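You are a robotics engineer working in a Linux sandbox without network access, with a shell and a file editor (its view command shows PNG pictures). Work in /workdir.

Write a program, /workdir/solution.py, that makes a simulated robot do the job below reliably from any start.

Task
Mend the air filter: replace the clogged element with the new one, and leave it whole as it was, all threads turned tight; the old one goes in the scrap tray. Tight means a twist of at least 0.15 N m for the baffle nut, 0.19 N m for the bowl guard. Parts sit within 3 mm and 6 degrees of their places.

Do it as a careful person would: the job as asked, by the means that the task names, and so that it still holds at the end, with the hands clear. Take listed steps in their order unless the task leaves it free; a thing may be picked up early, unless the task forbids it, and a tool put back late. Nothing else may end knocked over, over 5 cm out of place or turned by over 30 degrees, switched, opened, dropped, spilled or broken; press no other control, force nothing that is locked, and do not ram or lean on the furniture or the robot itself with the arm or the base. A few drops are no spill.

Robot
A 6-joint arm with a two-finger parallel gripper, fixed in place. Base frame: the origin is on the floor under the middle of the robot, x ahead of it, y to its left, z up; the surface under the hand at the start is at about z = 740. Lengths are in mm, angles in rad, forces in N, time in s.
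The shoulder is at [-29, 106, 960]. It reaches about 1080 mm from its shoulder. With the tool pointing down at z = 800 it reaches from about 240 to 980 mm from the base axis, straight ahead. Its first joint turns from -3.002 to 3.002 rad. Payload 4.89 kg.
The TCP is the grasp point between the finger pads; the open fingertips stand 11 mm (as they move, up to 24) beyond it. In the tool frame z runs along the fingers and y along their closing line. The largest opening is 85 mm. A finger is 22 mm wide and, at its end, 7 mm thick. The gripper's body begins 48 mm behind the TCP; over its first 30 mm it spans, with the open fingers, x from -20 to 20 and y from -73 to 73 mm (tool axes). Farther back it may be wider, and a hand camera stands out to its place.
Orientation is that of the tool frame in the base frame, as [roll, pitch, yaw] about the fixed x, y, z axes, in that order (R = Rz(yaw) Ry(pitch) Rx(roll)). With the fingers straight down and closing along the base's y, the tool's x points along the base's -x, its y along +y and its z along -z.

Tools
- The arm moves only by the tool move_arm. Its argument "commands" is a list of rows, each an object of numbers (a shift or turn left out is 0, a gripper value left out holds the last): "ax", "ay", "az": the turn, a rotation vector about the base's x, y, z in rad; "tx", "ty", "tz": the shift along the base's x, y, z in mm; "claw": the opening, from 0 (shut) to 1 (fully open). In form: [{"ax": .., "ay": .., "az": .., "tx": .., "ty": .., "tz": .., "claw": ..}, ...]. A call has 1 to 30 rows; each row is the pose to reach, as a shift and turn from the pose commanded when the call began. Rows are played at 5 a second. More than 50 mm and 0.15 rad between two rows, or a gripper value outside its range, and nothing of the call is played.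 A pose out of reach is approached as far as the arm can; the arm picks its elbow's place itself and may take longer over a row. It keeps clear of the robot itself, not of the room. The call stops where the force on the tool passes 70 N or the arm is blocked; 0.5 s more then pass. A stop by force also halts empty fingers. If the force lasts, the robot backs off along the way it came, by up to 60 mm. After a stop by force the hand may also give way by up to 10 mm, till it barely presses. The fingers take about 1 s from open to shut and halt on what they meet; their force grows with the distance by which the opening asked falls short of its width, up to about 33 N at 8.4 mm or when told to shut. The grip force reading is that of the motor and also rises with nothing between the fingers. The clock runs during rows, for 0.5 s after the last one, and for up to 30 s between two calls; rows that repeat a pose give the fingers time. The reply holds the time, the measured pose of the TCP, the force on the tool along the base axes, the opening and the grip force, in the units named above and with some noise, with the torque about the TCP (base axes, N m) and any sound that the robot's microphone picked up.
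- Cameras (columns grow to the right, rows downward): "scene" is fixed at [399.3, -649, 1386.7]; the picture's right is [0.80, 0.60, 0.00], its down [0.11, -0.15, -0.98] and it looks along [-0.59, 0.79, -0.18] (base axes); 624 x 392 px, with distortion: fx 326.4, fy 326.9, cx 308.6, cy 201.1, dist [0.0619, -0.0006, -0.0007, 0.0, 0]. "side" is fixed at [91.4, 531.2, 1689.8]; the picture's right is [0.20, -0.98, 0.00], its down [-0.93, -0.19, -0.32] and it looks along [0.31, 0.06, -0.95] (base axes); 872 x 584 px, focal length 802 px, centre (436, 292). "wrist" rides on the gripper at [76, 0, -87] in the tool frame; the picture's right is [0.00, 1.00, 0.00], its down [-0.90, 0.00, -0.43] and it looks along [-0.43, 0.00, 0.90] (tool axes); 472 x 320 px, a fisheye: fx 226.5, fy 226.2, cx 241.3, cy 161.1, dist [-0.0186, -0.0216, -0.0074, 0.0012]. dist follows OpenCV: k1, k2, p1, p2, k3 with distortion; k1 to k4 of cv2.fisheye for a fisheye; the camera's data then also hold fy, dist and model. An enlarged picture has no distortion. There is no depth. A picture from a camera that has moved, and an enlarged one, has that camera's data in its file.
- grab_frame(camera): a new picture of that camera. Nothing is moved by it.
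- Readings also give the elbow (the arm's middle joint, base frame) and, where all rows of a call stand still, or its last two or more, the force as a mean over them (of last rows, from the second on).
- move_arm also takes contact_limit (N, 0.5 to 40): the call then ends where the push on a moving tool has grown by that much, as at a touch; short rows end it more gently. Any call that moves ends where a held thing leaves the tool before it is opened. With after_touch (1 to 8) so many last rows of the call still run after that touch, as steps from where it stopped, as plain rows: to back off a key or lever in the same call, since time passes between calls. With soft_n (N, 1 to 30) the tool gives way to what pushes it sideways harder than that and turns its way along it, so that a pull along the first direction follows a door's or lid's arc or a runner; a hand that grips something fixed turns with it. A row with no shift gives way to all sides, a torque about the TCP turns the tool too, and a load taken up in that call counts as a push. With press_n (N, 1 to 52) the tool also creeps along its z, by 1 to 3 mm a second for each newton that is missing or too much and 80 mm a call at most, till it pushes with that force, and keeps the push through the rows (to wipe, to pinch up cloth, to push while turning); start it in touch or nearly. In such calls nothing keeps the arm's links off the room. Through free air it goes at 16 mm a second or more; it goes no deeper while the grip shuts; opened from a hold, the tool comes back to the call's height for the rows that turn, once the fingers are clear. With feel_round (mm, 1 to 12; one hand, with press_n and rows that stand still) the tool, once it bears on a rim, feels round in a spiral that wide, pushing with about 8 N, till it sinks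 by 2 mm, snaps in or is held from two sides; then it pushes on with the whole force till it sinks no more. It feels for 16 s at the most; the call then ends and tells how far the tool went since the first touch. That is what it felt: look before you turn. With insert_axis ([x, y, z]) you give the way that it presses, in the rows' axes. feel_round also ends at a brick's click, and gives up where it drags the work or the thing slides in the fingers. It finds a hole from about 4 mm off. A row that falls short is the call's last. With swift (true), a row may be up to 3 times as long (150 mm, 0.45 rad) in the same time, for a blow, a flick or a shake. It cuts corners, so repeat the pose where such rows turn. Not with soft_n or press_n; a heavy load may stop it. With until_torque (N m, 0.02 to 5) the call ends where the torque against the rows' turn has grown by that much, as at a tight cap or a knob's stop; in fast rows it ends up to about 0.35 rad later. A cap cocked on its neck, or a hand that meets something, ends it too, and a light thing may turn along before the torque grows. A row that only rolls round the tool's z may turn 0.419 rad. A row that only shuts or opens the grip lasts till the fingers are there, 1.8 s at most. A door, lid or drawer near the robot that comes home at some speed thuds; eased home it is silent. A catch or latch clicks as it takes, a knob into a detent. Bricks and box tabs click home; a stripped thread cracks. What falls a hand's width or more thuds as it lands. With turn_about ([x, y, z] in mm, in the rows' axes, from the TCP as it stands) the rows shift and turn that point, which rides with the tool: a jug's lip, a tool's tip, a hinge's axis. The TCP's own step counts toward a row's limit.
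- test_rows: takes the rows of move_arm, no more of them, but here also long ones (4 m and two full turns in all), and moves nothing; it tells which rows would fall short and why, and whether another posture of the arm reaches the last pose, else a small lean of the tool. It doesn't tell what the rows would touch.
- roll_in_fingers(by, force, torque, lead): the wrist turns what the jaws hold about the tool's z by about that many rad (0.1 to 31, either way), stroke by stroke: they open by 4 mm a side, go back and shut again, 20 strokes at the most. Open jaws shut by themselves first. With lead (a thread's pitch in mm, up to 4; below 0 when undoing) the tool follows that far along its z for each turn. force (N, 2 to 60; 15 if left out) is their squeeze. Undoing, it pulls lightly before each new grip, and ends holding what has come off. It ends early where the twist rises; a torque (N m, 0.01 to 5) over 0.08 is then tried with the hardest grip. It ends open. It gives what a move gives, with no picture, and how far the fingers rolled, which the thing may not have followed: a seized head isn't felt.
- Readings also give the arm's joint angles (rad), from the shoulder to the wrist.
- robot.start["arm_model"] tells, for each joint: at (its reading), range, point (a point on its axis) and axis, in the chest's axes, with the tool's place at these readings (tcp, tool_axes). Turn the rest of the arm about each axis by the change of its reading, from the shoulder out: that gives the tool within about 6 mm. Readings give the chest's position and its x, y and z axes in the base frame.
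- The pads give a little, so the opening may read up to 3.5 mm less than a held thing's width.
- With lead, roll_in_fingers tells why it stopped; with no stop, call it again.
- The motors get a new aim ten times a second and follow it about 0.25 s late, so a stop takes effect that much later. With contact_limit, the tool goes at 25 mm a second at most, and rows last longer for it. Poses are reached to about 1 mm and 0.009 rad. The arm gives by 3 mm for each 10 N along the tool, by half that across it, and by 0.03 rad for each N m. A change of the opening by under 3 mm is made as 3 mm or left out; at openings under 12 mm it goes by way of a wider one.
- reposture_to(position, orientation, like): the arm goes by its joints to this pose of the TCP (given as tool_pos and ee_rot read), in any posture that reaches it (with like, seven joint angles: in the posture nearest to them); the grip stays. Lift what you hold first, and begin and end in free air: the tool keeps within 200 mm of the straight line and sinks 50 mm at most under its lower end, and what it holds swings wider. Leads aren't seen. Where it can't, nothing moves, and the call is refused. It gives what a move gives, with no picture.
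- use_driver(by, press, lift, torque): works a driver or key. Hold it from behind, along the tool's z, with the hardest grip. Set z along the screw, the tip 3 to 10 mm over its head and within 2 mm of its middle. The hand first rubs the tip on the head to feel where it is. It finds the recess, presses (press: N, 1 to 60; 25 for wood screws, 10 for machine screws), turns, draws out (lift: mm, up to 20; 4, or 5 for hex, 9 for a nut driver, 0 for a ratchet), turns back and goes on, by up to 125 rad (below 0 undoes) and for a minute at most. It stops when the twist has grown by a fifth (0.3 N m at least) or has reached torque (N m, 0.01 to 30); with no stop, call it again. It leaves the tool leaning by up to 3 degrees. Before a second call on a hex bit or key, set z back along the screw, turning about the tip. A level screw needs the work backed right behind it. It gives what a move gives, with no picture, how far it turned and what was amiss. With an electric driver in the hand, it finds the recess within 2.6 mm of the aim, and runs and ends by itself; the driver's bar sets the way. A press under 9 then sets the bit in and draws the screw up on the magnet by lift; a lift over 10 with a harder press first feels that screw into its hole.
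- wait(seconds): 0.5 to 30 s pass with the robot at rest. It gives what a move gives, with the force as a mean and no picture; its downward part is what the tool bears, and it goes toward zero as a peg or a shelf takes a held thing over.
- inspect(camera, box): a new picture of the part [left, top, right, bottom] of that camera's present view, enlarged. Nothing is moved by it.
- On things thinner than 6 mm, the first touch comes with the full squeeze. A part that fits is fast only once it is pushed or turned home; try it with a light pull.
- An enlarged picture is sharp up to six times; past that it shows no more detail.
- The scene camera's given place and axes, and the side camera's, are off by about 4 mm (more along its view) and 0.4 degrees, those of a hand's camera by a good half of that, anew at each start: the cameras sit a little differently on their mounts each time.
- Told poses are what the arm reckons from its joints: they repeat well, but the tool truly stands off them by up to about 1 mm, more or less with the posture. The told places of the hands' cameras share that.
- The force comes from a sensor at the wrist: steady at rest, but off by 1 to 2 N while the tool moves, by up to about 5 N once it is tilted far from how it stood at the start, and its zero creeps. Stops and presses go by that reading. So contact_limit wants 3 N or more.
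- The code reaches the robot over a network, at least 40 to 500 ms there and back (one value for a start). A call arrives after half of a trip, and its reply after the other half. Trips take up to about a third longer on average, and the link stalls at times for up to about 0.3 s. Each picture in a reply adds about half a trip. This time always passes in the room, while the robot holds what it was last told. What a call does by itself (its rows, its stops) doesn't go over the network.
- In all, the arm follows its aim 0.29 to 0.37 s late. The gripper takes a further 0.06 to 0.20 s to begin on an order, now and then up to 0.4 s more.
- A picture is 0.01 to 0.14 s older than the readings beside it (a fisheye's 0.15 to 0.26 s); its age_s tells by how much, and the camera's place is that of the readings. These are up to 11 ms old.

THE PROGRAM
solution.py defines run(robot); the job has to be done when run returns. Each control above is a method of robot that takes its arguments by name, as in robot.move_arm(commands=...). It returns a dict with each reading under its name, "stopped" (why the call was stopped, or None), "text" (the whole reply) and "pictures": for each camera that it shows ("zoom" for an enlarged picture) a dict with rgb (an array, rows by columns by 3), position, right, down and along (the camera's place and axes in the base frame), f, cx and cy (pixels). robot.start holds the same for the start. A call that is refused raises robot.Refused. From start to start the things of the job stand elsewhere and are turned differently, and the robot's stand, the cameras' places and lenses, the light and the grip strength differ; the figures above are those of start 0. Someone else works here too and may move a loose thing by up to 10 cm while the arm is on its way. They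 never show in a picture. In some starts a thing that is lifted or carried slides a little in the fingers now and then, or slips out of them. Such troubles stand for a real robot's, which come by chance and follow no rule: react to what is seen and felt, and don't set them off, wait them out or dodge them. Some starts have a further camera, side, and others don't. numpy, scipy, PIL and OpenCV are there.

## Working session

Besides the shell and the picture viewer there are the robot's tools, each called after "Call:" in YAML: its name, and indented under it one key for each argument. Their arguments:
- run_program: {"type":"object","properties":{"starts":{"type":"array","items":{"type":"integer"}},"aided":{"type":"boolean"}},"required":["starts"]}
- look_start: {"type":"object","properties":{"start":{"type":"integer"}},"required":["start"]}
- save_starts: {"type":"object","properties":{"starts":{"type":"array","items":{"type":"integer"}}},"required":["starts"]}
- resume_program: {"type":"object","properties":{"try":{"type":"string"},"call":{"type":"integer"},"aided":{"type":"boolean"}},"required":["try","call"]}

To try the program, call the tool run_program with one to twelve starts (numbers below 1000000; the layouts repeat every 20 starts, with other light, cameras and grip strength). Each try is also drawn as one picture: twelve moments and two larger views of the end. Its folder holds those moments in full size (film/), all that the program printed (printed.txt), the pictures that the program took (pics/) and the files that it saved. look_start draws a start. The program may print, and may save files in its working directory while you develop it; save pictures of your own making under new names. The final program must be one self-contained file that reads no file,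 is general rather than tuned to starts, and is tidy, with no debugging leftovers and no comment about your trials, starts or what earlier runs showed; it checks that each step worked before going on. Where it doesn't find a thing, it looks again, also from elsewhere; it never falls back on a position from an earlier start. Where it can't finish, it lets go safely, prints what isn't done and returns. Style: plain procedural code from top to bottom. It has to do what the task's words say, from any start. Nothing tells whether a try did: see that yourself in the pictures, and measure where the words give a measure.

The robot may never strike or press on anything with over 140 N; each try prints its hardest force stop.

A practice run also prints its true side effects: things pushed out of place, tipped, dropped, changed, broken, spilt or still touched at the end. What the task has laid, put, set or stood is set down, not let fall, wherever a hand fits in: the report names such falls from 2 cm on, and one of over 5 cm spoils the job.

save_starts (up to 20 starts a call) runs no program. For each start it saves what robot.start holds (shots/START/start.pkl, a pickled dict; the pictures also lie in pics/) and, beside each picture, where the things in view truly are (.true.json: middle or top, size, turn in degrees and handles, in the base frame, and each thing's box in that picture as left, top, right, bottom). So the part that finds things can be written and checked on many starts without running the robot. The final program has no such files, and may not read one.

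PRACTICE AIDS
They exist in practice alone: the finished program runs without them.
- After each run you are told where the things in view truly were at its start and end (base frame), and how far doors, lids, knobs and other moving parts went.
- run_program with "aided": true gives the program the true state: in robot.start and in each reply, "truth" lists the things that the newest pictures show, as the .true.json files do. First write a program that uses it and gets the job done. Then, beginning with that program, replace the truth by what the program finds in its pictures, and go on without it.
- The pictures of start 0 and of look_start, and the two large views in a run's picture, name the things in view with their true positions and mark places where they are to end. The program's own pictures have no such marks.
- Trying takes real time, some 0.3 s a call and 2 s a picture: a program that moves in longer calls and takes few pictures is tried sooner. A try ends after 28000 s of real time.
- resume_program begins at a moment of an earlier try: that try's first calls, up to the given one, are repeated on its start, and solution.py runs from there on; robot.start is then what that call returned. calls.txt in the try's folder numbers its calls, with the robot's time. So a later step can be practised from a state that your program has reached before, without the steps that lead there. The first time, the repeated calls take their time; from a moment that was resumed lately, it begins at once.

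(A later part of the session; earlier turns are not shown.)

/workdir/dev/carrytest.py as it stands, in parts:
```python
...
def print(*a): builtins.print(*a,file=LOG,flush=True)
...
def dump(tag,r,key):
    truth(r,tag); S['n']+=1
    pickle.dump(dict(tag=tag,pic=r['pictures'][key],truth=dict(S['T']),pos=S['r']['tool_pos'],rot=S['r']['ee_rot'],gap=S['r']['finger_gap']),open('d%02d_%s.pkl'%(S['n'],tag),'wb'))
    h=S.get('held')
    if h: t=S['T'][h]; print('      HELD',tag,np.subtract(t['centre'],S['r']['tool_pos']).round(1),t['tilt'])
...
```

View /workdir/view/m.png

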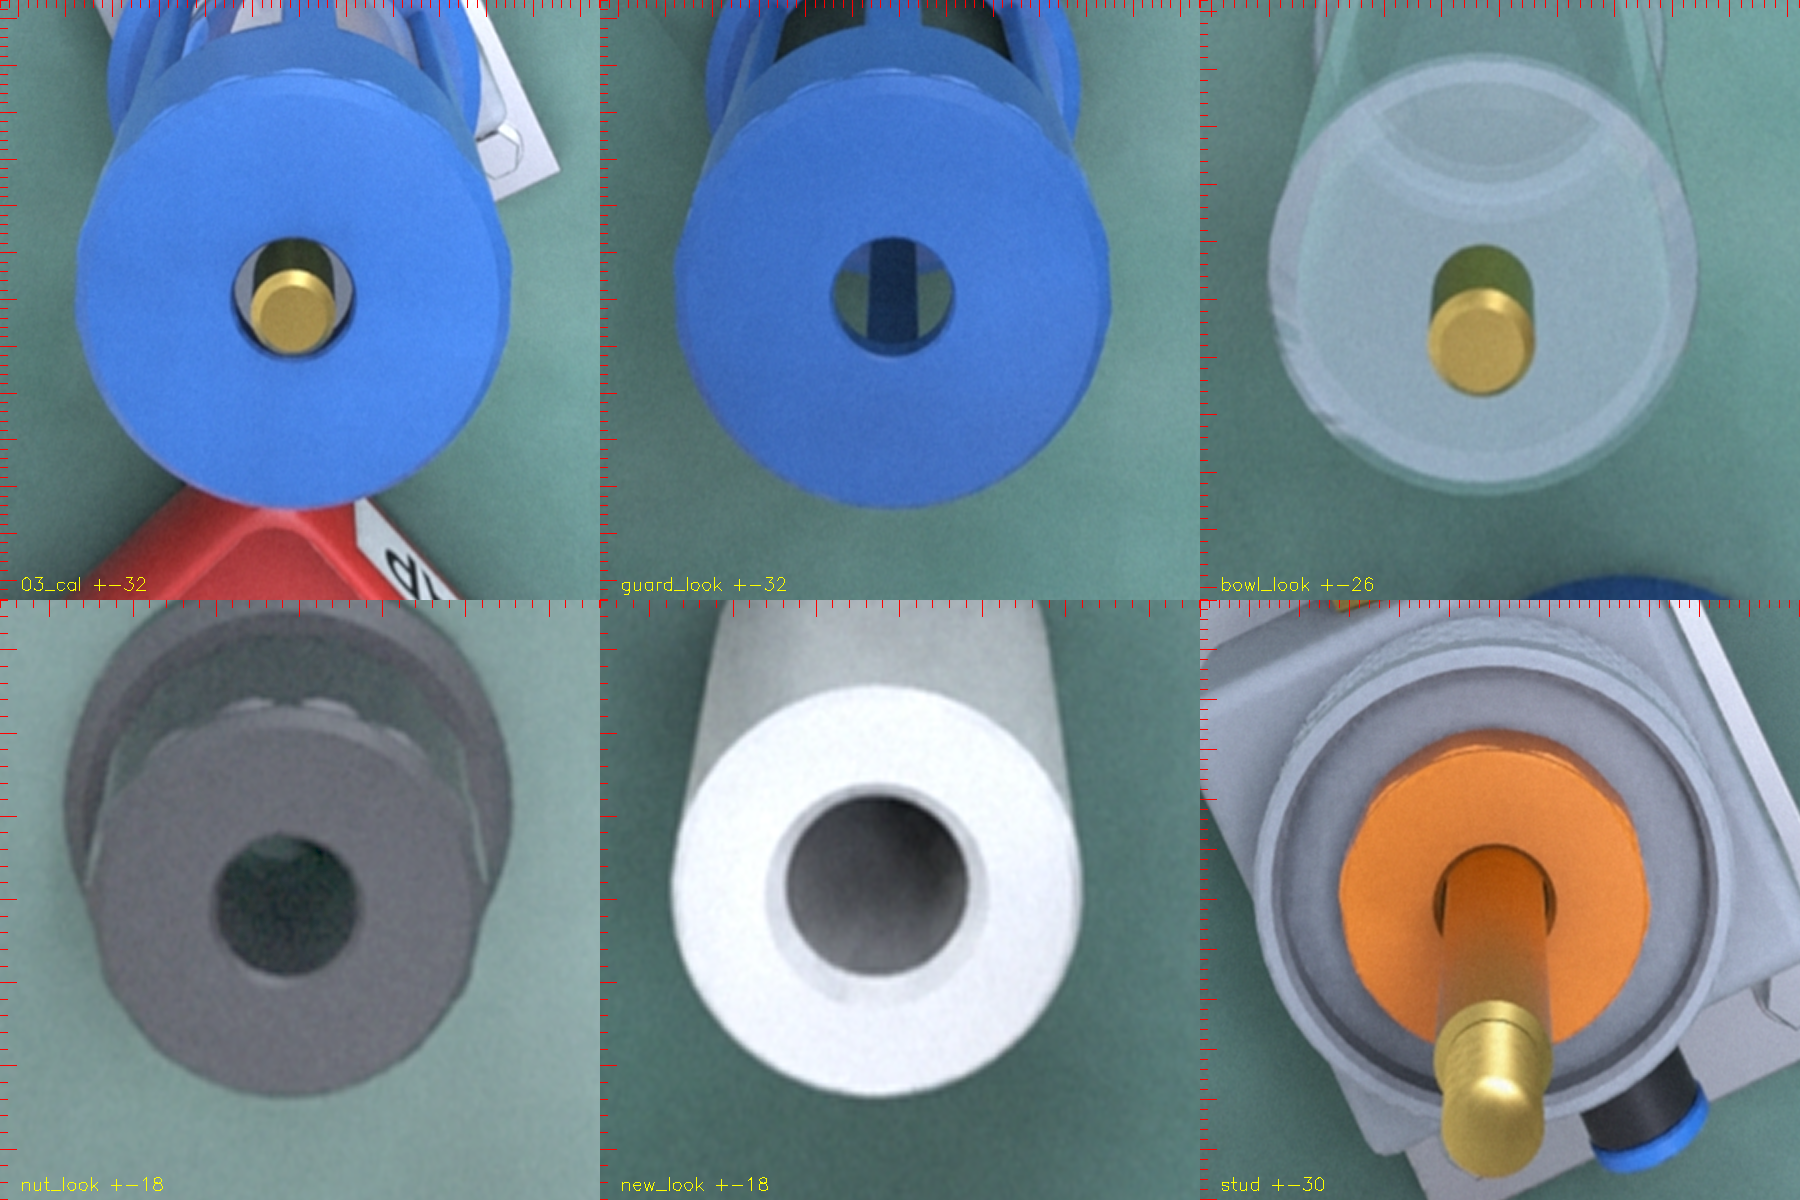

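```bash
cd /workdir; ls; ls dev view runs; cat dev/head.py; cat dev/collect.py
```

```text
dev
pics
runs
shots
solution.py
start0
view
dev:
carrytest.py
collect.py
head.py
mont.py
rect.py
sheet.py

runs:
002_start4
003_start4
004_start4
005_start4
006_start4
007_start4
009_start0
009_start10
009_start13
009_start3
010_start21
010_start22
010_start25
010_start26
010_start27
010_start29
010_start31
010_start32

view:
m.png
scenes.png
sides.png
wrists.png
import numpy as np, cv2
from scipy.spatial.transform import Rotation as Ro
S={}
def save(n,p): cv2.imwrite(n+'.png',p['rgb'][...,::-1])
def show(tag,r):
    S['r']=r
    keys=('stopped','text','t','tool_pos','ee_rot','wrist_force','wrist_torque','finger_gap','finger_force','joint angles','elbow',"joints allow a turn about the tool's z of",'chest position','chest axes','truth','pictures','arm_model')
    print(tag,'t',r['t'],r['tool_pos'],r['ee_rot'],'F',r['wrist_force'],'T',r['wrist_torque'],'gap',r['finger_gap'],r['finger_force'],'j6',r['joint angles'][-1],'STOP' if r['stopped'] else '',r['stopped'] or '',{k:v for k,v in r.items() if k not in keys})
    return r
def down(yaw): return Ro.from_euler('xyz',[np.pi,0,np.pi+yaw])
def pose():
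    r=S['r']; return np.array(r['tool_pos']),Ro.from_euler('xyz',r['ee_rot'])
def yawnow():
    p,R=pose(); x=R.as_matrix()[:,0]; y=np.arctan2(-x[1],-x[0]); j=S['r']['joint angles']
    return y+2*np.pi*round((j[0]-j[6]-y)/2/np.pi)
def go(robot,p,yaw=None,claw=None,step=40,tag='go',**kw):
    p0,R0=pose(); y0=yawnow()
    if yaw is None: yaw=y0
    d=np.array(p,float)-p0
    n=int(max(1,np.ceil(np.linalg.norm(d)/step),np.ceil(abs(yaw-y0)/.12)))
    n=min(n,30)
    rows=[]
    for i in range(1,n+1):
        a=(down(y0+(yaw-y0)*i/n)*R0.inv()).as_rotvec()
        row=dict(zip(('tx','ty','tz','ax','ay','az'),map(float,np.r_[d*i/n,a])))
        if claw is not None: row['claw']=claw
        rows.append(row)
    return show(tag,robot.move_arm(commands=rows,**kw))
def grip(robot,c): return show('grip',robot.move_arm(commands=[dict(claw=c)]))
def proj(c,P):
    d=np.array(P)-c['position']; x,y,z=d@c['right'],d@c['down'],d@c['along']
    if c.get('model')=='fisheye':
        r=np.hypot(x,y); th=np.arctan2(r,z); k=c['dist']; td=th*(1+k[0]*th**2+k[1]*th**4+k[2]*th**6+k[3]*th**8)
        return c['cx']+c['f']*td*x/r,c['cy']+c['fy']*td*y/r
    return c['cx']+c['f']*x/z,c['cy']+c['f']*y/z
def zoom(robot,cam,P,half,name):
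    if cam=='wrist':
        c=robot.grab_frame(camera='wrist')['pictures']['wrist']
    else: c=S.setdefault(cam,None) or robot.grab_frame(camera=cam)['pictures'][cam]; S[cam]=c
    u,v=proj(c,P); h,w=c['rgb'].shape[:2]
    a=1.5 if cam=='side' else 1
    r=robot.inspect(camera=cam,box=[int(max(0,u-half*a)),int(max(0,v-half)),int(min(w,u+half*a)),int(min(h,v+half))]); save(name,r['pictures']['zoom'])
    for t in r.get('truth',[]):
        if t['name'] in ('swirl ring','new element','filter bowl','bowl guard','clogged element','baffle nut'): print('    ',t['name'],t['centre'],t['yaw'],t['tilt'])
    return r
import numpy as np, cv2, pickle
from scipy.spatial.transform import Rotation as Ro
S={'T':{},'n':0}
NAMES=('swirl ring','new element','filter bowl','bowl guard','clogged element','baffle nut','scrap tray')
def truth(r,tag):
    for t in r.get('truth',[]):
        if t['name'] in NAMES:
            o=S['T'].get(t['name'])
            if o and t['name']!=S.get('held') and np.linalg.norm(np.subtract(o['centre'],t['centre']))>3: print('   !!MOVED',tag,t['name'],o['centre'],t['centre'],t['tilt'])
            S['T'][t['name']]=t
def show(tag,r):
    S['r']=r
    keys=('stopped','text','t','tool_pos','ee_rot','wrist_force','wrist_torque','finger_gap','finger_force','joint angles','elbow',"joints allow a turn about the tool's z of",'chest position','chest axes','truth','pictures','arm_model','mean force')
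    print(tag,'t',r['t'],r['tool_pos'],r['ee_rot'],'F',r['wrist_force'],'T',r['wrist_torque'],'gap',r['finger_gap'],r['finger_force'],'STOP '+r['stopped'][:150] if r['stopped'] else '',{k:v for k,v in r.items() if k not in keys and not k.startswith('stopped')})
    truth(r,tag)
    h=S.get('held')
    if h and h in [t['name'] for t in r.get('truth',[])]:
        t=S['T'][h]; print('      held',h,np.subtract(t['centre'],r['tool_pos']).round(1),t['tilt'])
    return r
def down(yaw): return Ro.from_euler('xyz',[np.pi,0,np.pi+yaw])
def pose():
    r=S['r']; return np.array(r['tool_pos']),Ro.from_euler('xyz',r['ee_rot'])
def yawnow():
    p,R=pose(); x=R.as_matrix()[:,0]; y=np.arctan2(-x[1],-x[0]); j=S['r']['joint angles']
    return y+2*np.pi*round((j[0]-j[6]-y)/2/np.pi)
def go(robot,p,yaw=None,claw=None,step=40,tag='go',**kw):
    p0,R0=pose(); y0=yawnow()
    if yaw is None: yaw=y0
    d=np.array(p,float)-p0
    n=int(max(1,np.ceil(np.linalg.norm(d)/step),np.ceil(abs(yaw-y0)/.13)))
    if n>30 and abs(yaw-y0)>3:
        go(robot,p0+d/2,(yaw+y0)/2,claw,step,tag); return go(robot,p,yaw,claw,step,tag,**kw)
    n=min(n,30)
    rows=[]
    for i in range(1,n+1):
        a=(down(y0+(yaw-y0)*i/n)*R0.inv()).as_rotvec()
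        row=dict(zip(('tx','ty','tz','ax','ay','az'),map(float,np.r_[d*i/n,a])))
        if claw is not None: row['claw']=claw
        rows.append(row)
    return show(tag,robot.move_arm(commands=rows,**kw))
def grip(robot,c): return show('grip',robot.move_arm(commands=[dict(claw=c)]))
def proj(c,P):
    d=np.array(P)-c['position']; x,y,z=d@c['right'],d@c['down'],d@c['along']
    r=np.hypot(x,y); th=np.arctan2(r,z); k=c['dist']; td=th*(1+k[0]*th**2+k[1]*th**4+k[2]*th**6+k[3]*th**8)
    return c['cx']+c['f']*td*x/r,c['cy']+c['fy']*td*y/r
def dump(tag,r,key):
    truth(r,tag); S['n']+=1
    pickle.dump(dict(tag=tag,pic=r['pictures'][key],truth=dict(S['T']),pos=S['r']['tool_pos'],rot=S['r']['ee_rot'],gap=S['r']['finger_gap']),open('d%02d_%s.pkl'%(S['n'],tag),'wb'))
    h=S.get('held')
    if h: t=S['T'][h]; print('      HELD',tag,np.subtract(t['centre'],S['r']['tool_pos']).round(1),t['tilt'])
def wide(robot,tag):
    r=robot.grab_frame(camera='wrist'); dump(tag,r,'wrist')
def zoom(robot,P,mm,tag):
    p,R=pose(); c=dict(S['c0']); c['position']=p+R.apply(S['cp'])
    for k in ('right','down','along'): c[k]=R.apply(S['c'+k])
    u,v=proj(c,P); half=max(40,c['f']*mm/np.linalg.norm(P-c['position']))
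    r=robot.inspect(camera='wrist',box=[int(max(0,u-half)),int(max(0,v-half)),int(min(472,u+half)),int(min(320,v+half))]); dump(tag,r,'zoom')
def xy(n): return np.array(S['T'][n]['centre'][:2])
def at(q,z): return np.r_[q,z]
def azi(q): return np.arctan2(q[1],q[0]-60)
def fetch(robot,name,top,zg,op,tag):
    for k in range(3):
        q=xy(name); go(robot,at(q,S['r']['tool_pos'][2]),azi(q),claw=op); go(robot,at(q,top+60))
        zoom(robot,at(q,top-10),50,tag+'_look')
        if np.linalg.norm(q-xy(name))<2: break
        go(robot,at(q,900))
    if S['T'][name]['tilt']>10: raise SystemExit('lying')
    go(robot,at(q,zg),step=20); grip(robot,0); S['held']=name
    zoom(robot,at(q,top-10),40,tag+'_grip')
def drop(robot,q,zg,zs,op,tag,top):
    go(robot,at(q,S['r']['tool_pos'][2]),azi(q)); go(robot,at(q,zs))
    zoom(robot,at(q,zs+top),40,tag+'_carry')
    go(robot,at(q,zg-8),step=4,contact_limit=4)
def let(robot,op,z):
    grip(robot,op); p,_=pose(); go(robot,at(p[:2],z)); truth(robot.grab_frame(camera='wrist'),'let') if S['held'] else 0
    print('      SET',S['held'],S['T'][S['held']]['centre'],S['T'][S['held']]['tilt']); S['held']=None
def run(robot):
  try: job(robot)
  except SystemExit as e: print('EXIT',e)
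def job(robot):
    show('s',robot.start); c=S['c0']=robot.start['pictures']['wrist']; p,R=pose()
    S['cp']=R.inv().apply(c['position']-p)
    for k in ('right','down','along'): S['c'+k]=R.inv().apply(c[k])
    F=xy('bowl guard'); a=azi(F); u=np.array([np.cos(a),np.sin(a)])
    go(robot,at(F-u*110,1050),a); wide(robot,'survey')
    go(robot,at(F,1000),a); wide(robot,'survey')
    for y,z,o in ((0,915,0),(0,960,0),(2.2,915,0),(-2.2,915,0),(0,870,0)):
        go(robot,at(F,z),a+y); zoom(robot,at(F,850),45,'cal')
    Tq=np.array([t['top'][:2] for t in robot.start['truth'] if t['name']=='filter scrap'][0]) if 'scrap tray' not in S['T'] else xy('scrap tray')
    obs=[(F,70),(Tq,80),(xy('new element'),20)]; spots=[]
    for k in range(3):
        best=None
        for dx in range(-240,240,10):
            for dy in range(-240,240,10):
                q=F+[dx,dy]
                if (q-F)@u>0 or np.hypot(q[0]-60,q[1])>860: continue
                yaw=np.radians(S['T']['bowl guard']['yaw']+90); fw=np.array([np.cos(yaw),np.sin(yaw)]); lf=np.array([-fw[1],fw[0]])
                if (q-F)@fw>0 or abs((q-F)@lf)>140: continue
                if min(np.linalg.norm(q-o)-r for o,r in obs)<70: continue
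                if best is None or np.hypot(dx,dy)<best[0]: best=(np.hypot(dx,dy),q)
        spots.append(best[1]); obs.append((best[1],30))
    print('spots',spots)
    go(robot,at(F,850),a,step=20); S['held']='bowl guard'
    for k in range(3):
        r=show('roll',robot.roll_in_fingers(by=-30,force=40,lead=-2))
        if r['stopped']: break
    go(robot,at(F,890),step=6); go(robot,at(F,945),step=15)
    drop(robot,spots[0],812,830,1,'guard',0); let(robot,.9,920)
    go(robot,at(F,920),a,claw=.75); zoom(robot,at(F,845),45,'bowl_on')
    go(robot,at(F,848),step=20); grip(robot,0); S['held']='filter bowl'
    go(robot,at(F,925),step=10)
    drop(robot,spots[1],804,820,1,'bowl',0); let(robot,.75,900)
    go(robot,at(F,900),a,claw=.5); zoom(robot,at(F,830),35,'nut_on')
    go(robot,at(F,856.5),step=20); S['held']='baffle nut'
    for k in range(4):
        r=show('roll',robot.roll_in_fingers(by=-30,force=40,lead=-1))
        if r['stopped']: break
    go(robot,at(F,890),step=10)
    drop(robot,spots[2],770,785,1,'nut',-15); let(robot,.5,890)
    go(robot,at(F,890),a,claw=.5); zoom(robot,at(F,815),35,'old_on')
    go(robot,at(F,826),step=20); grip(robot,0); S['held']='clogged element'
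    go(robot,at(F,885),step=10); wide(robot,'tray')
    Tq=xy('scrap tray') if 'scrap tray' in S['T'] else Tq
    drop(robot,Tq,778,795,1,'old',0); let(robot,.5,890)
    go(robot,at(F,890),a); zoom(robot,at(F,815),35,'stud')
    go(robot,at(F-u*40,1000),a,claw=1); wide(robot,'survey2'); go(robot,at(F,890),a)
    fetch(robot,'new element',774,774,.55,'new'); go(robot,at(pose()[0][:2],885))
    drop(robot,F,826,880,1,'new',0); let(robot,.5,890); zoom(robot,at(F,815),35,'new_on')
    fetch(robot,'baffle nut',756,770.5,.55,'nut'); go(robot,at(pose()[0][:2],890))
    drop(robot,F,858,880,1,'nut',-15)
    for k in range(4):
        r=show('roll',robot.roll_in_fingers(by=30,force=15,lead=1,torque=.22))
        if r['stopped']: break
    y=yawnow(); go(robot,at(pose()[0][:2],857)); grip(robot,0)
    for k in range(8):
        r=show('twist',robot.move_arm(commands=[dict(az=-0.025)]*3))
    let(robot,.5,900); zoom(robot,at(F,830),35,'nut_back')
    fetch(robot,'filter bowl',810,804,.75,'bowl'); go(robot,at(pose()[0][:2],925))
    drop(robot,F,848,920,1,'bowl',0); let(robot,.75,920); zoom(robot,at(F,845),45,'bowl_back')
    fetch(robot,'bowl guard',818,812,.9,'guard'); go(robot,at(pose()[0][:2],945))
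    drop(robot,F,852,940,1,'guard',0)
    for k in range(4):
        r=show('roll',robot.roll_in_fingers(by=30,force=15,lead=2,torque=.3))
        if r['stopped']: break
    let(robot,1,920); zoom(robot,at(F,845),45,'guard_back')
```

View /workdir/start0/pics/000_wrist.png

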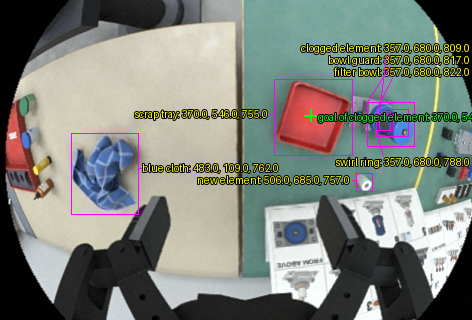

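```bash
cd /workdir; cat dev/sheet.py dev/rect.py dev/mont.py; ls runs/009_start0; python3 dev/sheet.py view/m.png 6 300 runs/009_start0/d*.pkl
```

```text
import sys,cv2,numpy as np,pickle,glob,os
out,nc,H=sys.argv[1],int(sys.argv[2]),int(sys.argv[3]); ims=[]
for f in sys.argv[4:]:
    i=pickle.load(open(f,'rb'))['pic']['rgb'][...,::-1]
    s=H/i.shape[0]; i=cv2.resize(i,(int(i.shape[1]*s),H),interpolation=cv2.INTER_AREA if s<1 else cv2.INTER_CUBIC)
    cv2.putText(i,os.path.basename(f)[:-4],(4,16),0,0.5,(0,255,255),1); ims.append(i)
rows=[np.hstack(ims[k:k+nc]) for k in range(0,len(ims),nc)]
W=max(r.shape[1] for r in rows)
cv2.imwrite(out,np.vstack([np.pad(r,((0,0),(0,W-r.shape[1]),(0,0))) for r in rows]))
# rectify zoom pictures onto horizontal planes about the true axis to read off part sizes
import pickle,sys,cv2,numpy as np,glob
def proj(c,P):
    d=P-c['position']; z=d@c['along']
    return np.stack([c['cx']+c['f']*(d@c['right'])/z,c['cy']+c['f']*(d@c['down'])/z],-1)
out=[]
for tag,name,z,half in (('03_cal','bowl guard',856,32),('guard_look','bowl guard',818,32),('bowl_look','filter bowl',808,26),('nut_look','baffle nut',756,18),('new_look','new element',774,18),('stud','swirl ring',792,30)):
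    d=pickle.load(open(glob.glob(f'runs/009_start10/d*{tag}.pkl')[0],'rb')); c=d['pic']; q=d['truth'][name]['centre']
    g=np.linspace(-half,half,600); X,Y=np.meshgrid(g,g)
    r=c['right'][:2]/np.linalg.norm(c['right'][:2]); dn=c['down'][:2]/np.linalg.norm(c['down'][:2])
    P=np.dstack([q[0]+X*r[0]+Y*dn[0],q[1]+X*r[1]+Y*dn[1],np.full_like(X,z)])
    uv=proj(c,P).astype('f4'); im=cv2.remap(c['rgb'],uv[...,0],uv[...,1],cv2.INTER_CUBIC)
    if 'nut' in tag: im=(255*(im/255.)**.55).astype('u1')
    im=im[...,::-1].copy()
    for k in range(-half,half+1):
        x=int((k+half)/2/half*599); cv2.line(im,(x,0),(x,16 if k%5==0 else 7),(0,0,255),1); cv2.line(im,(0,x),(16 if k%5==0 else 7,x),(0,0,255),1)
    cv2.putText(im,f'{tag} +-{half}',(20,590),0,.6,(0,255,255),1); out.append(im)
cv2.imwrite('view/m.png',np.vstack([np.hstack(out[:3]),np.hstack(out[3:])]))
import sys,cv2,numpy as np,os
# usage: mont.py out ncols height files...
out,nc,H=sys.argv[1],int(sys.argv[2]),int(sys.argv[3]); ims=[]
for f in sys.argv[4:]:
    i=cv2.imread(f)
    if i is None: continue
    s=H/i.shape[0]; i=cv2.resize(i,None,fx=s,fy=s,interpolation=cv2.INTER_AREA if s<1 else cv2.INTER_CUBIC)
    cv2.putText(i,os.path.basename(f)[:-4],(4,16),0,0.55,(0,255,255),2); ims.append(i)
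rows=[np.hstack([i[:H] for i in ims[k:k+nc]]) for k in range(0,len(ims),nc)]
W=max(r.shape[1] for r in rows)
cv2.imwrite(out,np.vstack([np.pad(r,((0,0),(0,W-r.shape[1]),(0,0))) for r in rows]))
calls.txt
d01_survey.pkl
d02_survey.pkl
d03_cal.pkl
d04_cal.pkl
d05_cal.pkl
d06_cal.pkl
d07_cal.pkl
d08_guard_carry.pkl
d09_bowl_on.pkl
d10_bowl_carry.pkl
d11_nut_on.pkl
d12_nut_carry.pkl
d13_old_on.pkl
d14_tray.pkl
d15_old_carry.pkl
d16_stud.pkl
d17_survey2.pkl
d18_new_look.pkl
d19_new_grip.pkl
d20_new_carry.pkl
d21_new_on.pkl
d22_nut_look.pkl
d23_nut_grip.pkl
d24_nut_carry.pkl
d25_nut_back.pkl
d26_bowl_look.pkl
d27_bowl_grip.pkl
d28_bowl_carry.pkl
d29_bowl_back.pkl
d30_guard_look.pkl
d31_guard_grip.pkl
d32_guard_carry.pkl
d33_guard_back.pkl
film
film.png
pics
printed.txt
solution.py
```

View /workdir/view/m.png

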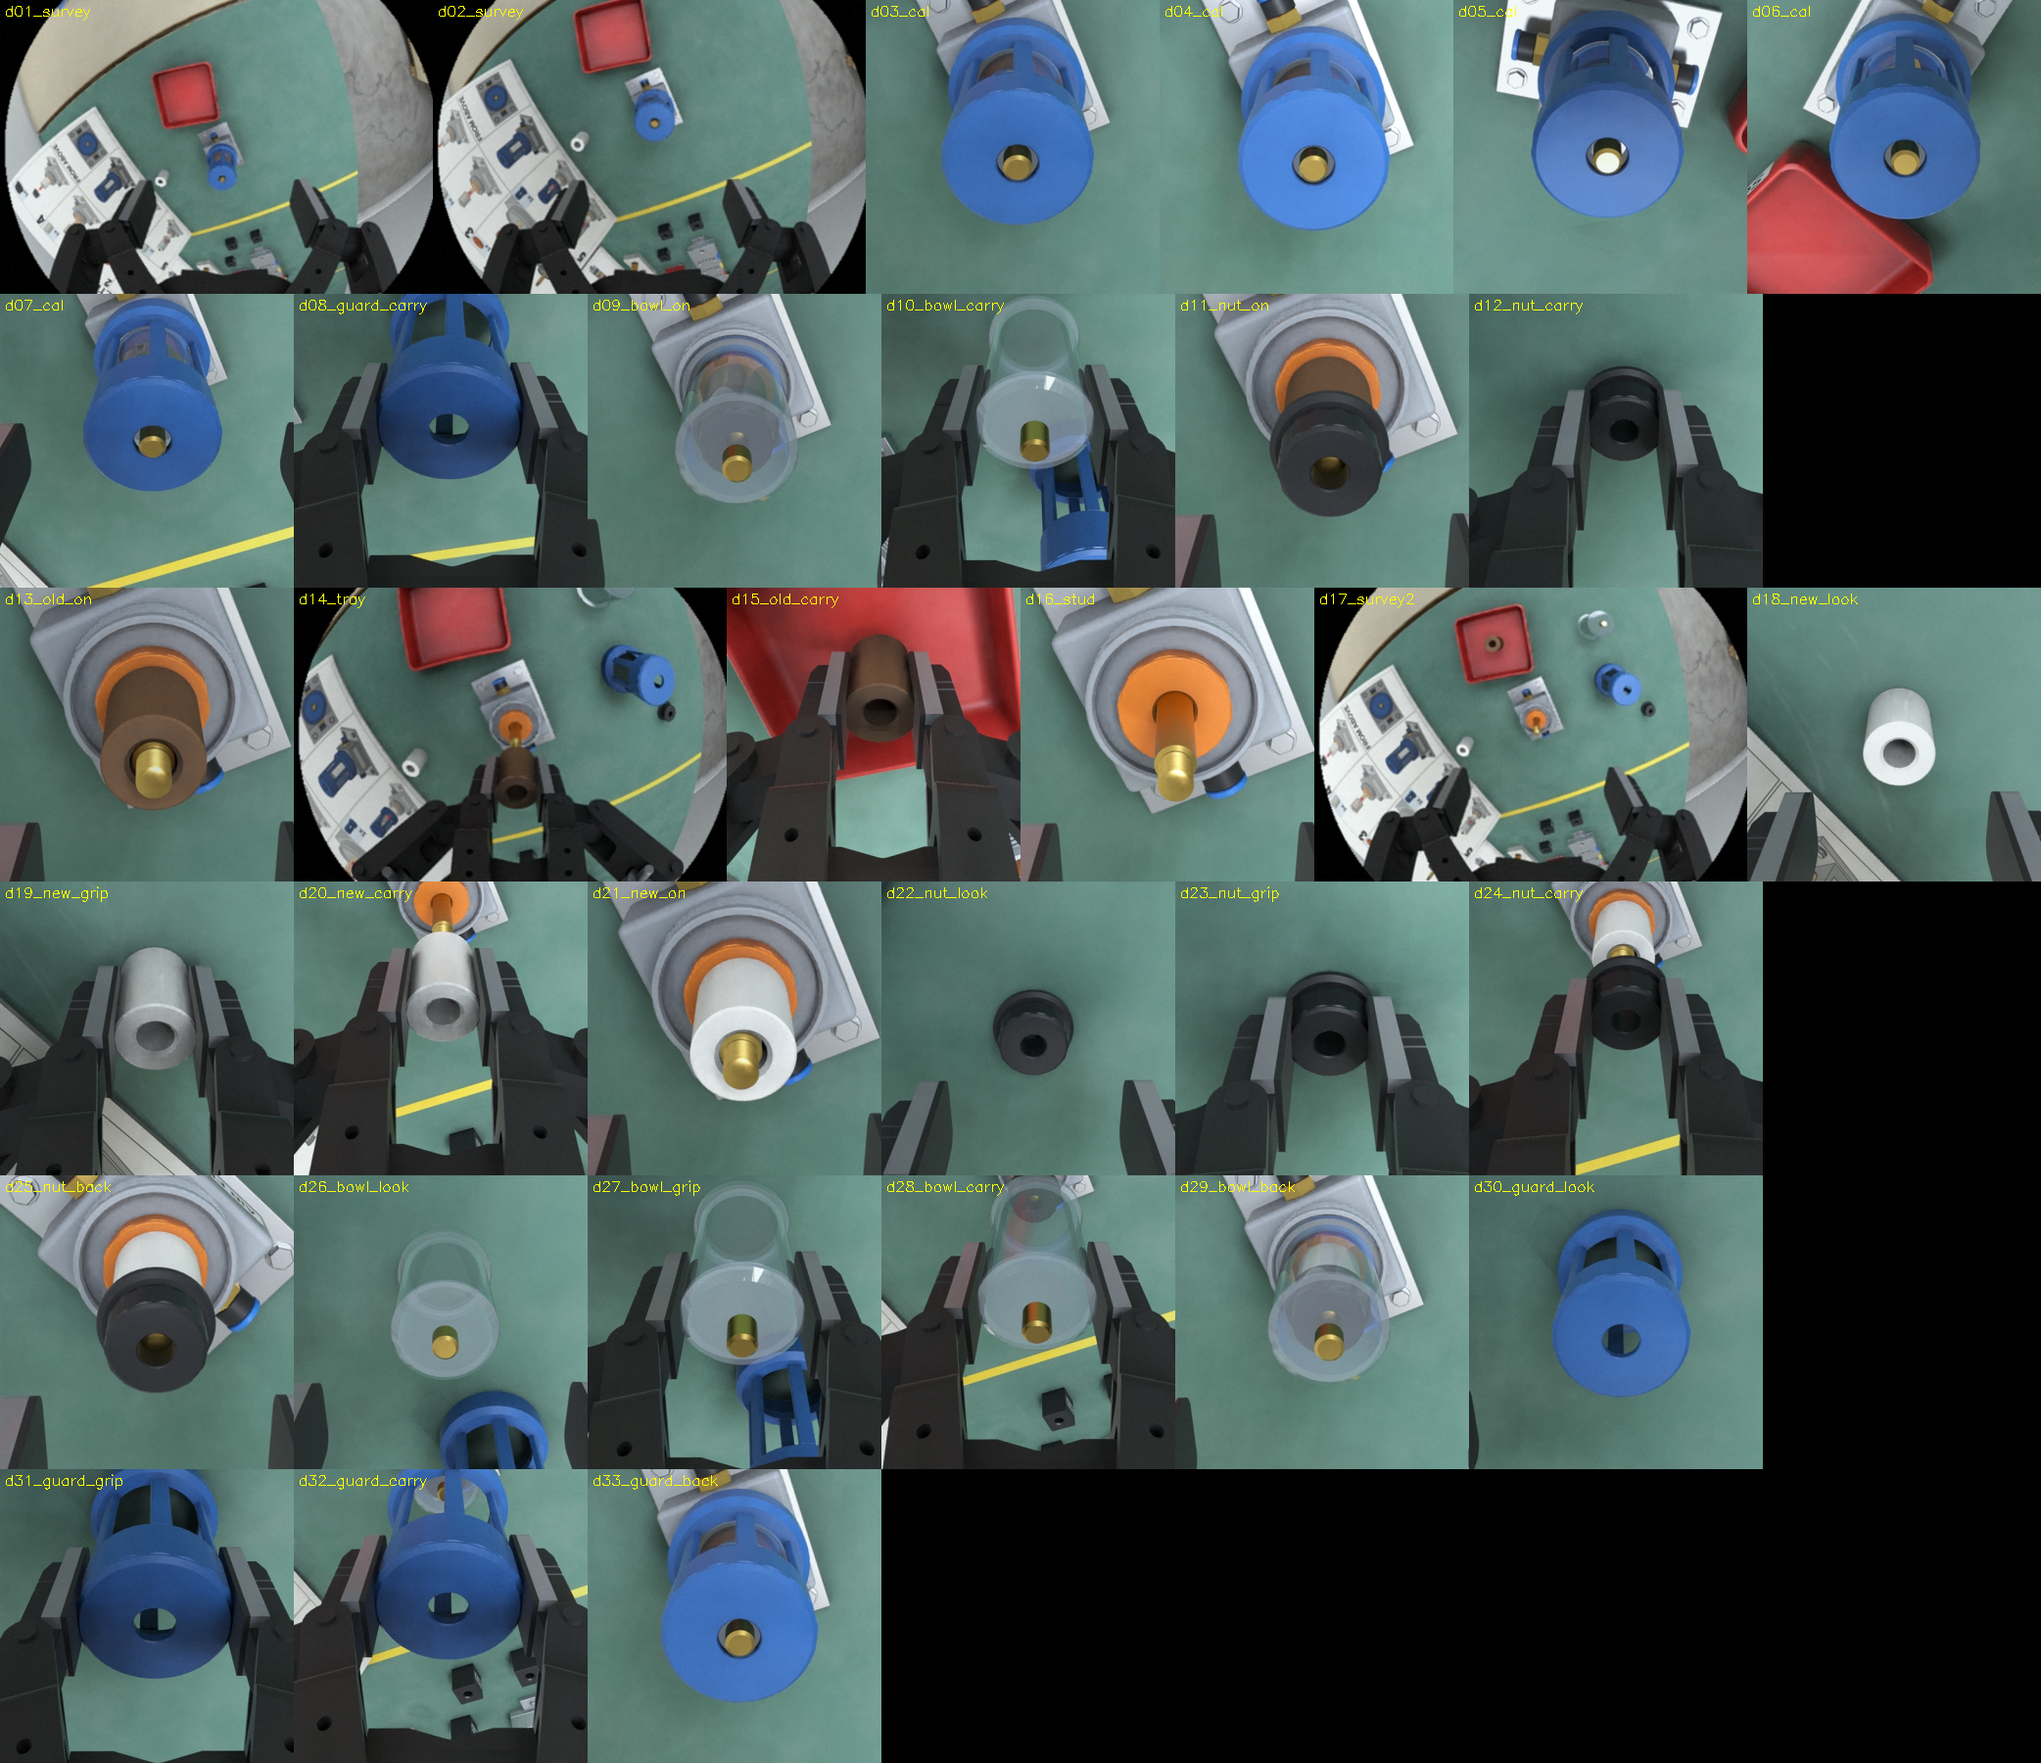

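```bash
cd /workdir; cat > dev/v1.py <<'EOF'
import numpy as np, cv2, pickle, glob
from scipy.spatial.transform import Rotation
from scipy.optimize import least_squares
def load(run,tag):
    return [pickle.load(open(f,'rb')) for f in sorted(glob.glob(f'{run}/d*_{tag}.pkl'))]
def camera(pic,fix):
    axes=np.column_stack([pic['right'],pic['down'],pic['along']])
    return np.asarray(pic['position'])+axes@fix[:3], axes@Rotation.from_rotvec(fix[3:]).as_matrix()
def project(pic,fix,points):
    eye,axes=camera(pic,fix)
    x,y,z=np.moveaxis((points-eye)@axes,-1,0)
    if pic.get('model')=='fisheye':
        r=np.hypot(x,y)+1e-9; th=np.arctan2(r,z)
        s=th*np.polyval(list(pic['dist'][::-1])+[1],th**2)/r
    else: s=1/z
    return np.stack([pic['cx']+pic['f']*s*x,pic['cy']+pic.get('fy',pic['f'])*s*y],-1)
def sample(img,uv):
    uv=uv.astype('f4'); return cv2.remap(img,uv[...,0],uv[...,1],cv2.INTER_LINEAR)
def tensor(rgb,sigma):
    im=cv2.GaussianBlur(np.log(rgb.astype('f4')+25),(0,0),sigma)
    gx=cv2.Sobel(im,cv2.CV_32F,1,0)*sigma/8; gy=cv2.Sobel(im,cv2.CV_32F,0,1)*sigma/8
    return np.dstack([(gx*gx).sum(2),(gx*gy).sum(2),(gy*gy).sum(2)])
def ring_points(rings,base,eye):
    toward=np.arctan2(eye[1]-base[1],eye[0]-base[0]); P=[];T=[]
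    for r,h,a0,a1 in rings:
        a=np.radians(np.linspace(a0,a1,20)); a=toward+np.r_[a,-a]
        P.append(np.column_stack([r*np.cos(a),r*np.sin(a),np.full_like(a,h)])); T.append(np.column_stack([-np.sin(a),np.cos(a),0*a]))
    return np.vstack(P),np.vstack(T)
def fit(pic,fix,rings,base,span=8,depth=0,eps=.05):
    eye,_=camera(pic,fix); base=np.array(base,float)
    ray=base+[0,0,rings[0][1]]-eye; px=pic['f']/np.linalg.norm(ray); ray/=-ray[2]
    for step,n in ((span/10,10),(span/30,5),(.08,5)):
        J=tensor(pic['rgb'],max(1.2,step*px*.8))
        P,T=ring_points(rings,base,eye)
        t=project(pic,fix,base+P+T*.1)-project(pic,fix,base+P); t/=np.linalg.norm(t,axis=1,keepdims=True)
        w=np.column_stack([t[:,1]**2,-2*t[:,0]*t[:,1],t[:,0]**2])
        g=np.arange(-n,n+1)*step; gz=np.linspace(-depth,depth,9) if depth else [0]
        X,Y,Z=[a.ravel() for a in np.meshgrid(g,g,gz)]
        C=base+np.column_stack([X,Y,0*X])+Z[:,None]*ray
        j=sample(J,project(pic,fix,C[:,None]+P))
        e=np.sqrt(np.maximum((j*w).sum(-1),0))/(np.sqrt(j[...,0]+j[...,2])+eps)
        s=e.mean(1); k=s.argmax(); base=C[k]; depth/=2.7
    return base,s[k],e[k].reshape(len(rings),-1).mean(1)
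def draw(pic,fix,rings,base):
    eye,_=camera(pic,fix); P,_=ring_points(rings,base,eye); im=cv2.resize(pic['rgb'][...,::-1],None,fx=1.4,fy=1.4,interpolation=cv2.INTER_CUBIC)
    for u,v in (project(pic,fix,base+P)+.5)*1.4-.5: cv2.circle(im,(int(u*16),int(v*16)),16,(0,0,255),-1,cv2.LINE_AA,4)
    return im
def calibrate(pics,pts,z):
    def res(v):
        out=[v[:3]/2.5,v[3:6]/.005]
        for pic,p in zip(pics,pts):
            e0,a0=camera(pic,np.zeros(6)); e,a=camera(pic,v[:6])
            m=(p-e0)@a0; d=(np.r_[v[6:8],z]-e)@a-m; u=m/np.linalg.norm(m)
            out.append((d-u*(d@u))/.25+u*(d@u)/1.0)
        return np.concatenate(out)
    r=least_squares(res,np.r_[np.zeros(6),np.mean(pts,0)[:2]])
    return r.x[:6],r.x[6:8],r.fun[6:]
RUNS=sorted(glob.glob('runs/009_*')+glob.glob('runs/010_*'))
EOF
cat > dev/t1.py <<'EOF'
import sys; sys.path.insert(0,'dev')
from v1 import *
G=[(23.6,77,90,180),(6.6,78,0,180)]
fixes={}
for run in RUNS:
    ds=load(run,'cal'); F=np.array(ds[0]['truth']['bowl guard']['centre'][:2]); pts=[]
    for d in ds:
        b,s,e=fit(d['pic'],np.zeros(6),G,np.r_[F,778],8,6); pts.append(b+[0,0,78])
    fix,q,res=calibrate([d['pic'] for d in ds],pts,856)
    fixes[run]=fix
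    print(run[5:],(q-F).round(2),fix[:3].round(1),np.degrees(fix[3:]).round(2),'rms',np.sqrt((res**2).mean()).round(2),'z',np.round(np.array(pts)[:,2]-856,1),round(s,2))
pickle.dump(fixes,open('dev/fixes.pkl','wb'))
ims=[]
for d in ds[:4]:
    b,s,e=fit(d['pic'],fix,G,np.r_[F,778],8,6); ims.append(draw(d['pic'],fix,G+[(29,0,0,70)],b))
cv2.imwrite('view/m.png',np.vstack([np.hstack(ims[:2]),np.hstack(ims[2:])]))
EOF
time python3 dev/t1.py
```

```text
009_start0 [0.6  0.73] [-1.1 -0.9  0.6] [ 0.12 -0.02  0.01] rms 0.61 z [1.5 2.4 1.2 0.7 0.1] 0.78
009_start10 [-0.23 -0.15] [ 1.  -0.4 -1.9] [-0.03  0.02 -0.02] rms 0.47 z [-1.7 -0.9 -1.5 -1.9 -2.2] 0.79
009_start13 [0.29 0.15] [ 0.1 -0.6  0.4] [-0.11  0.04  0.02] rms 0.93 z [-0.   1.5  0.8  1.1 -1.2] 0.76
009_start3 [0.26 0.14] [ 1.8 -2.  -2.2] [-0.43  0.1   0.01] rms 0.84 z [-2.1 -1.2 -1.5 -1.9 -2.8] 0.78
010_start21 [-0.52 -1.22] [ 0.1  1.  -1.6] [-0.06  0.05  0.03] rms 0.58 z [-2.1 -1.2 -1.7 -1.9 -2.8] 0.77
010_start22 [0.07 0.  ] [-1.2 -1.5  3.3] [-0.01  0.16  0.1 ] rms 0.53 z [4.3 4.7 3.7 3.3 2.8] 0.78
010_start25 [-0.8  -0.17] [-1.1  0.8 -1.8] [-0.08  0.24  0.13] rms 0.84 z [-1.9 -1.  -1.1 -2.  -4.2] 0.78
010_start26 [-0.18 -0.15] [ 0.8 -0.4  4.3] [-0.17 -0.02 -0.02] rms 0.83 z [3.3 6.1 3.9 3.9 2.7] 0.78
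010_start27 [-0.37  0.37] [-0.1  0.5  0.2] [ 0.06 -0.09 -0.03] rms 0.53 z [ 0.5  0.   0.6  0.4 -0.6] 0.79
010_start29 [-0.92  0.37] [-1.7  0.8 -2.5] [ 0.13 -0.    0.03] rms 0.69 z [-2.4 -0.7 -2.8 -2.2 -3.6] 0.77
010_start31 [-0.25 -0.29] [-1.4 -1.6  2.4] [-0.02 -0.04  0.01] rms 0.56 z [3.  3.5 3.2 2.8 1.7] 0.78
010_start32 [-0.12 -0.06] [ 1.6  0.6 -0.6] [ 0.26  0.04 -0.02] rms 0.83 z [ 0.   1.4 -0.6 -0.7 -1.5] 0.79
real	0m6.109s
user	0m5.841s
sys	0m0.396s
```

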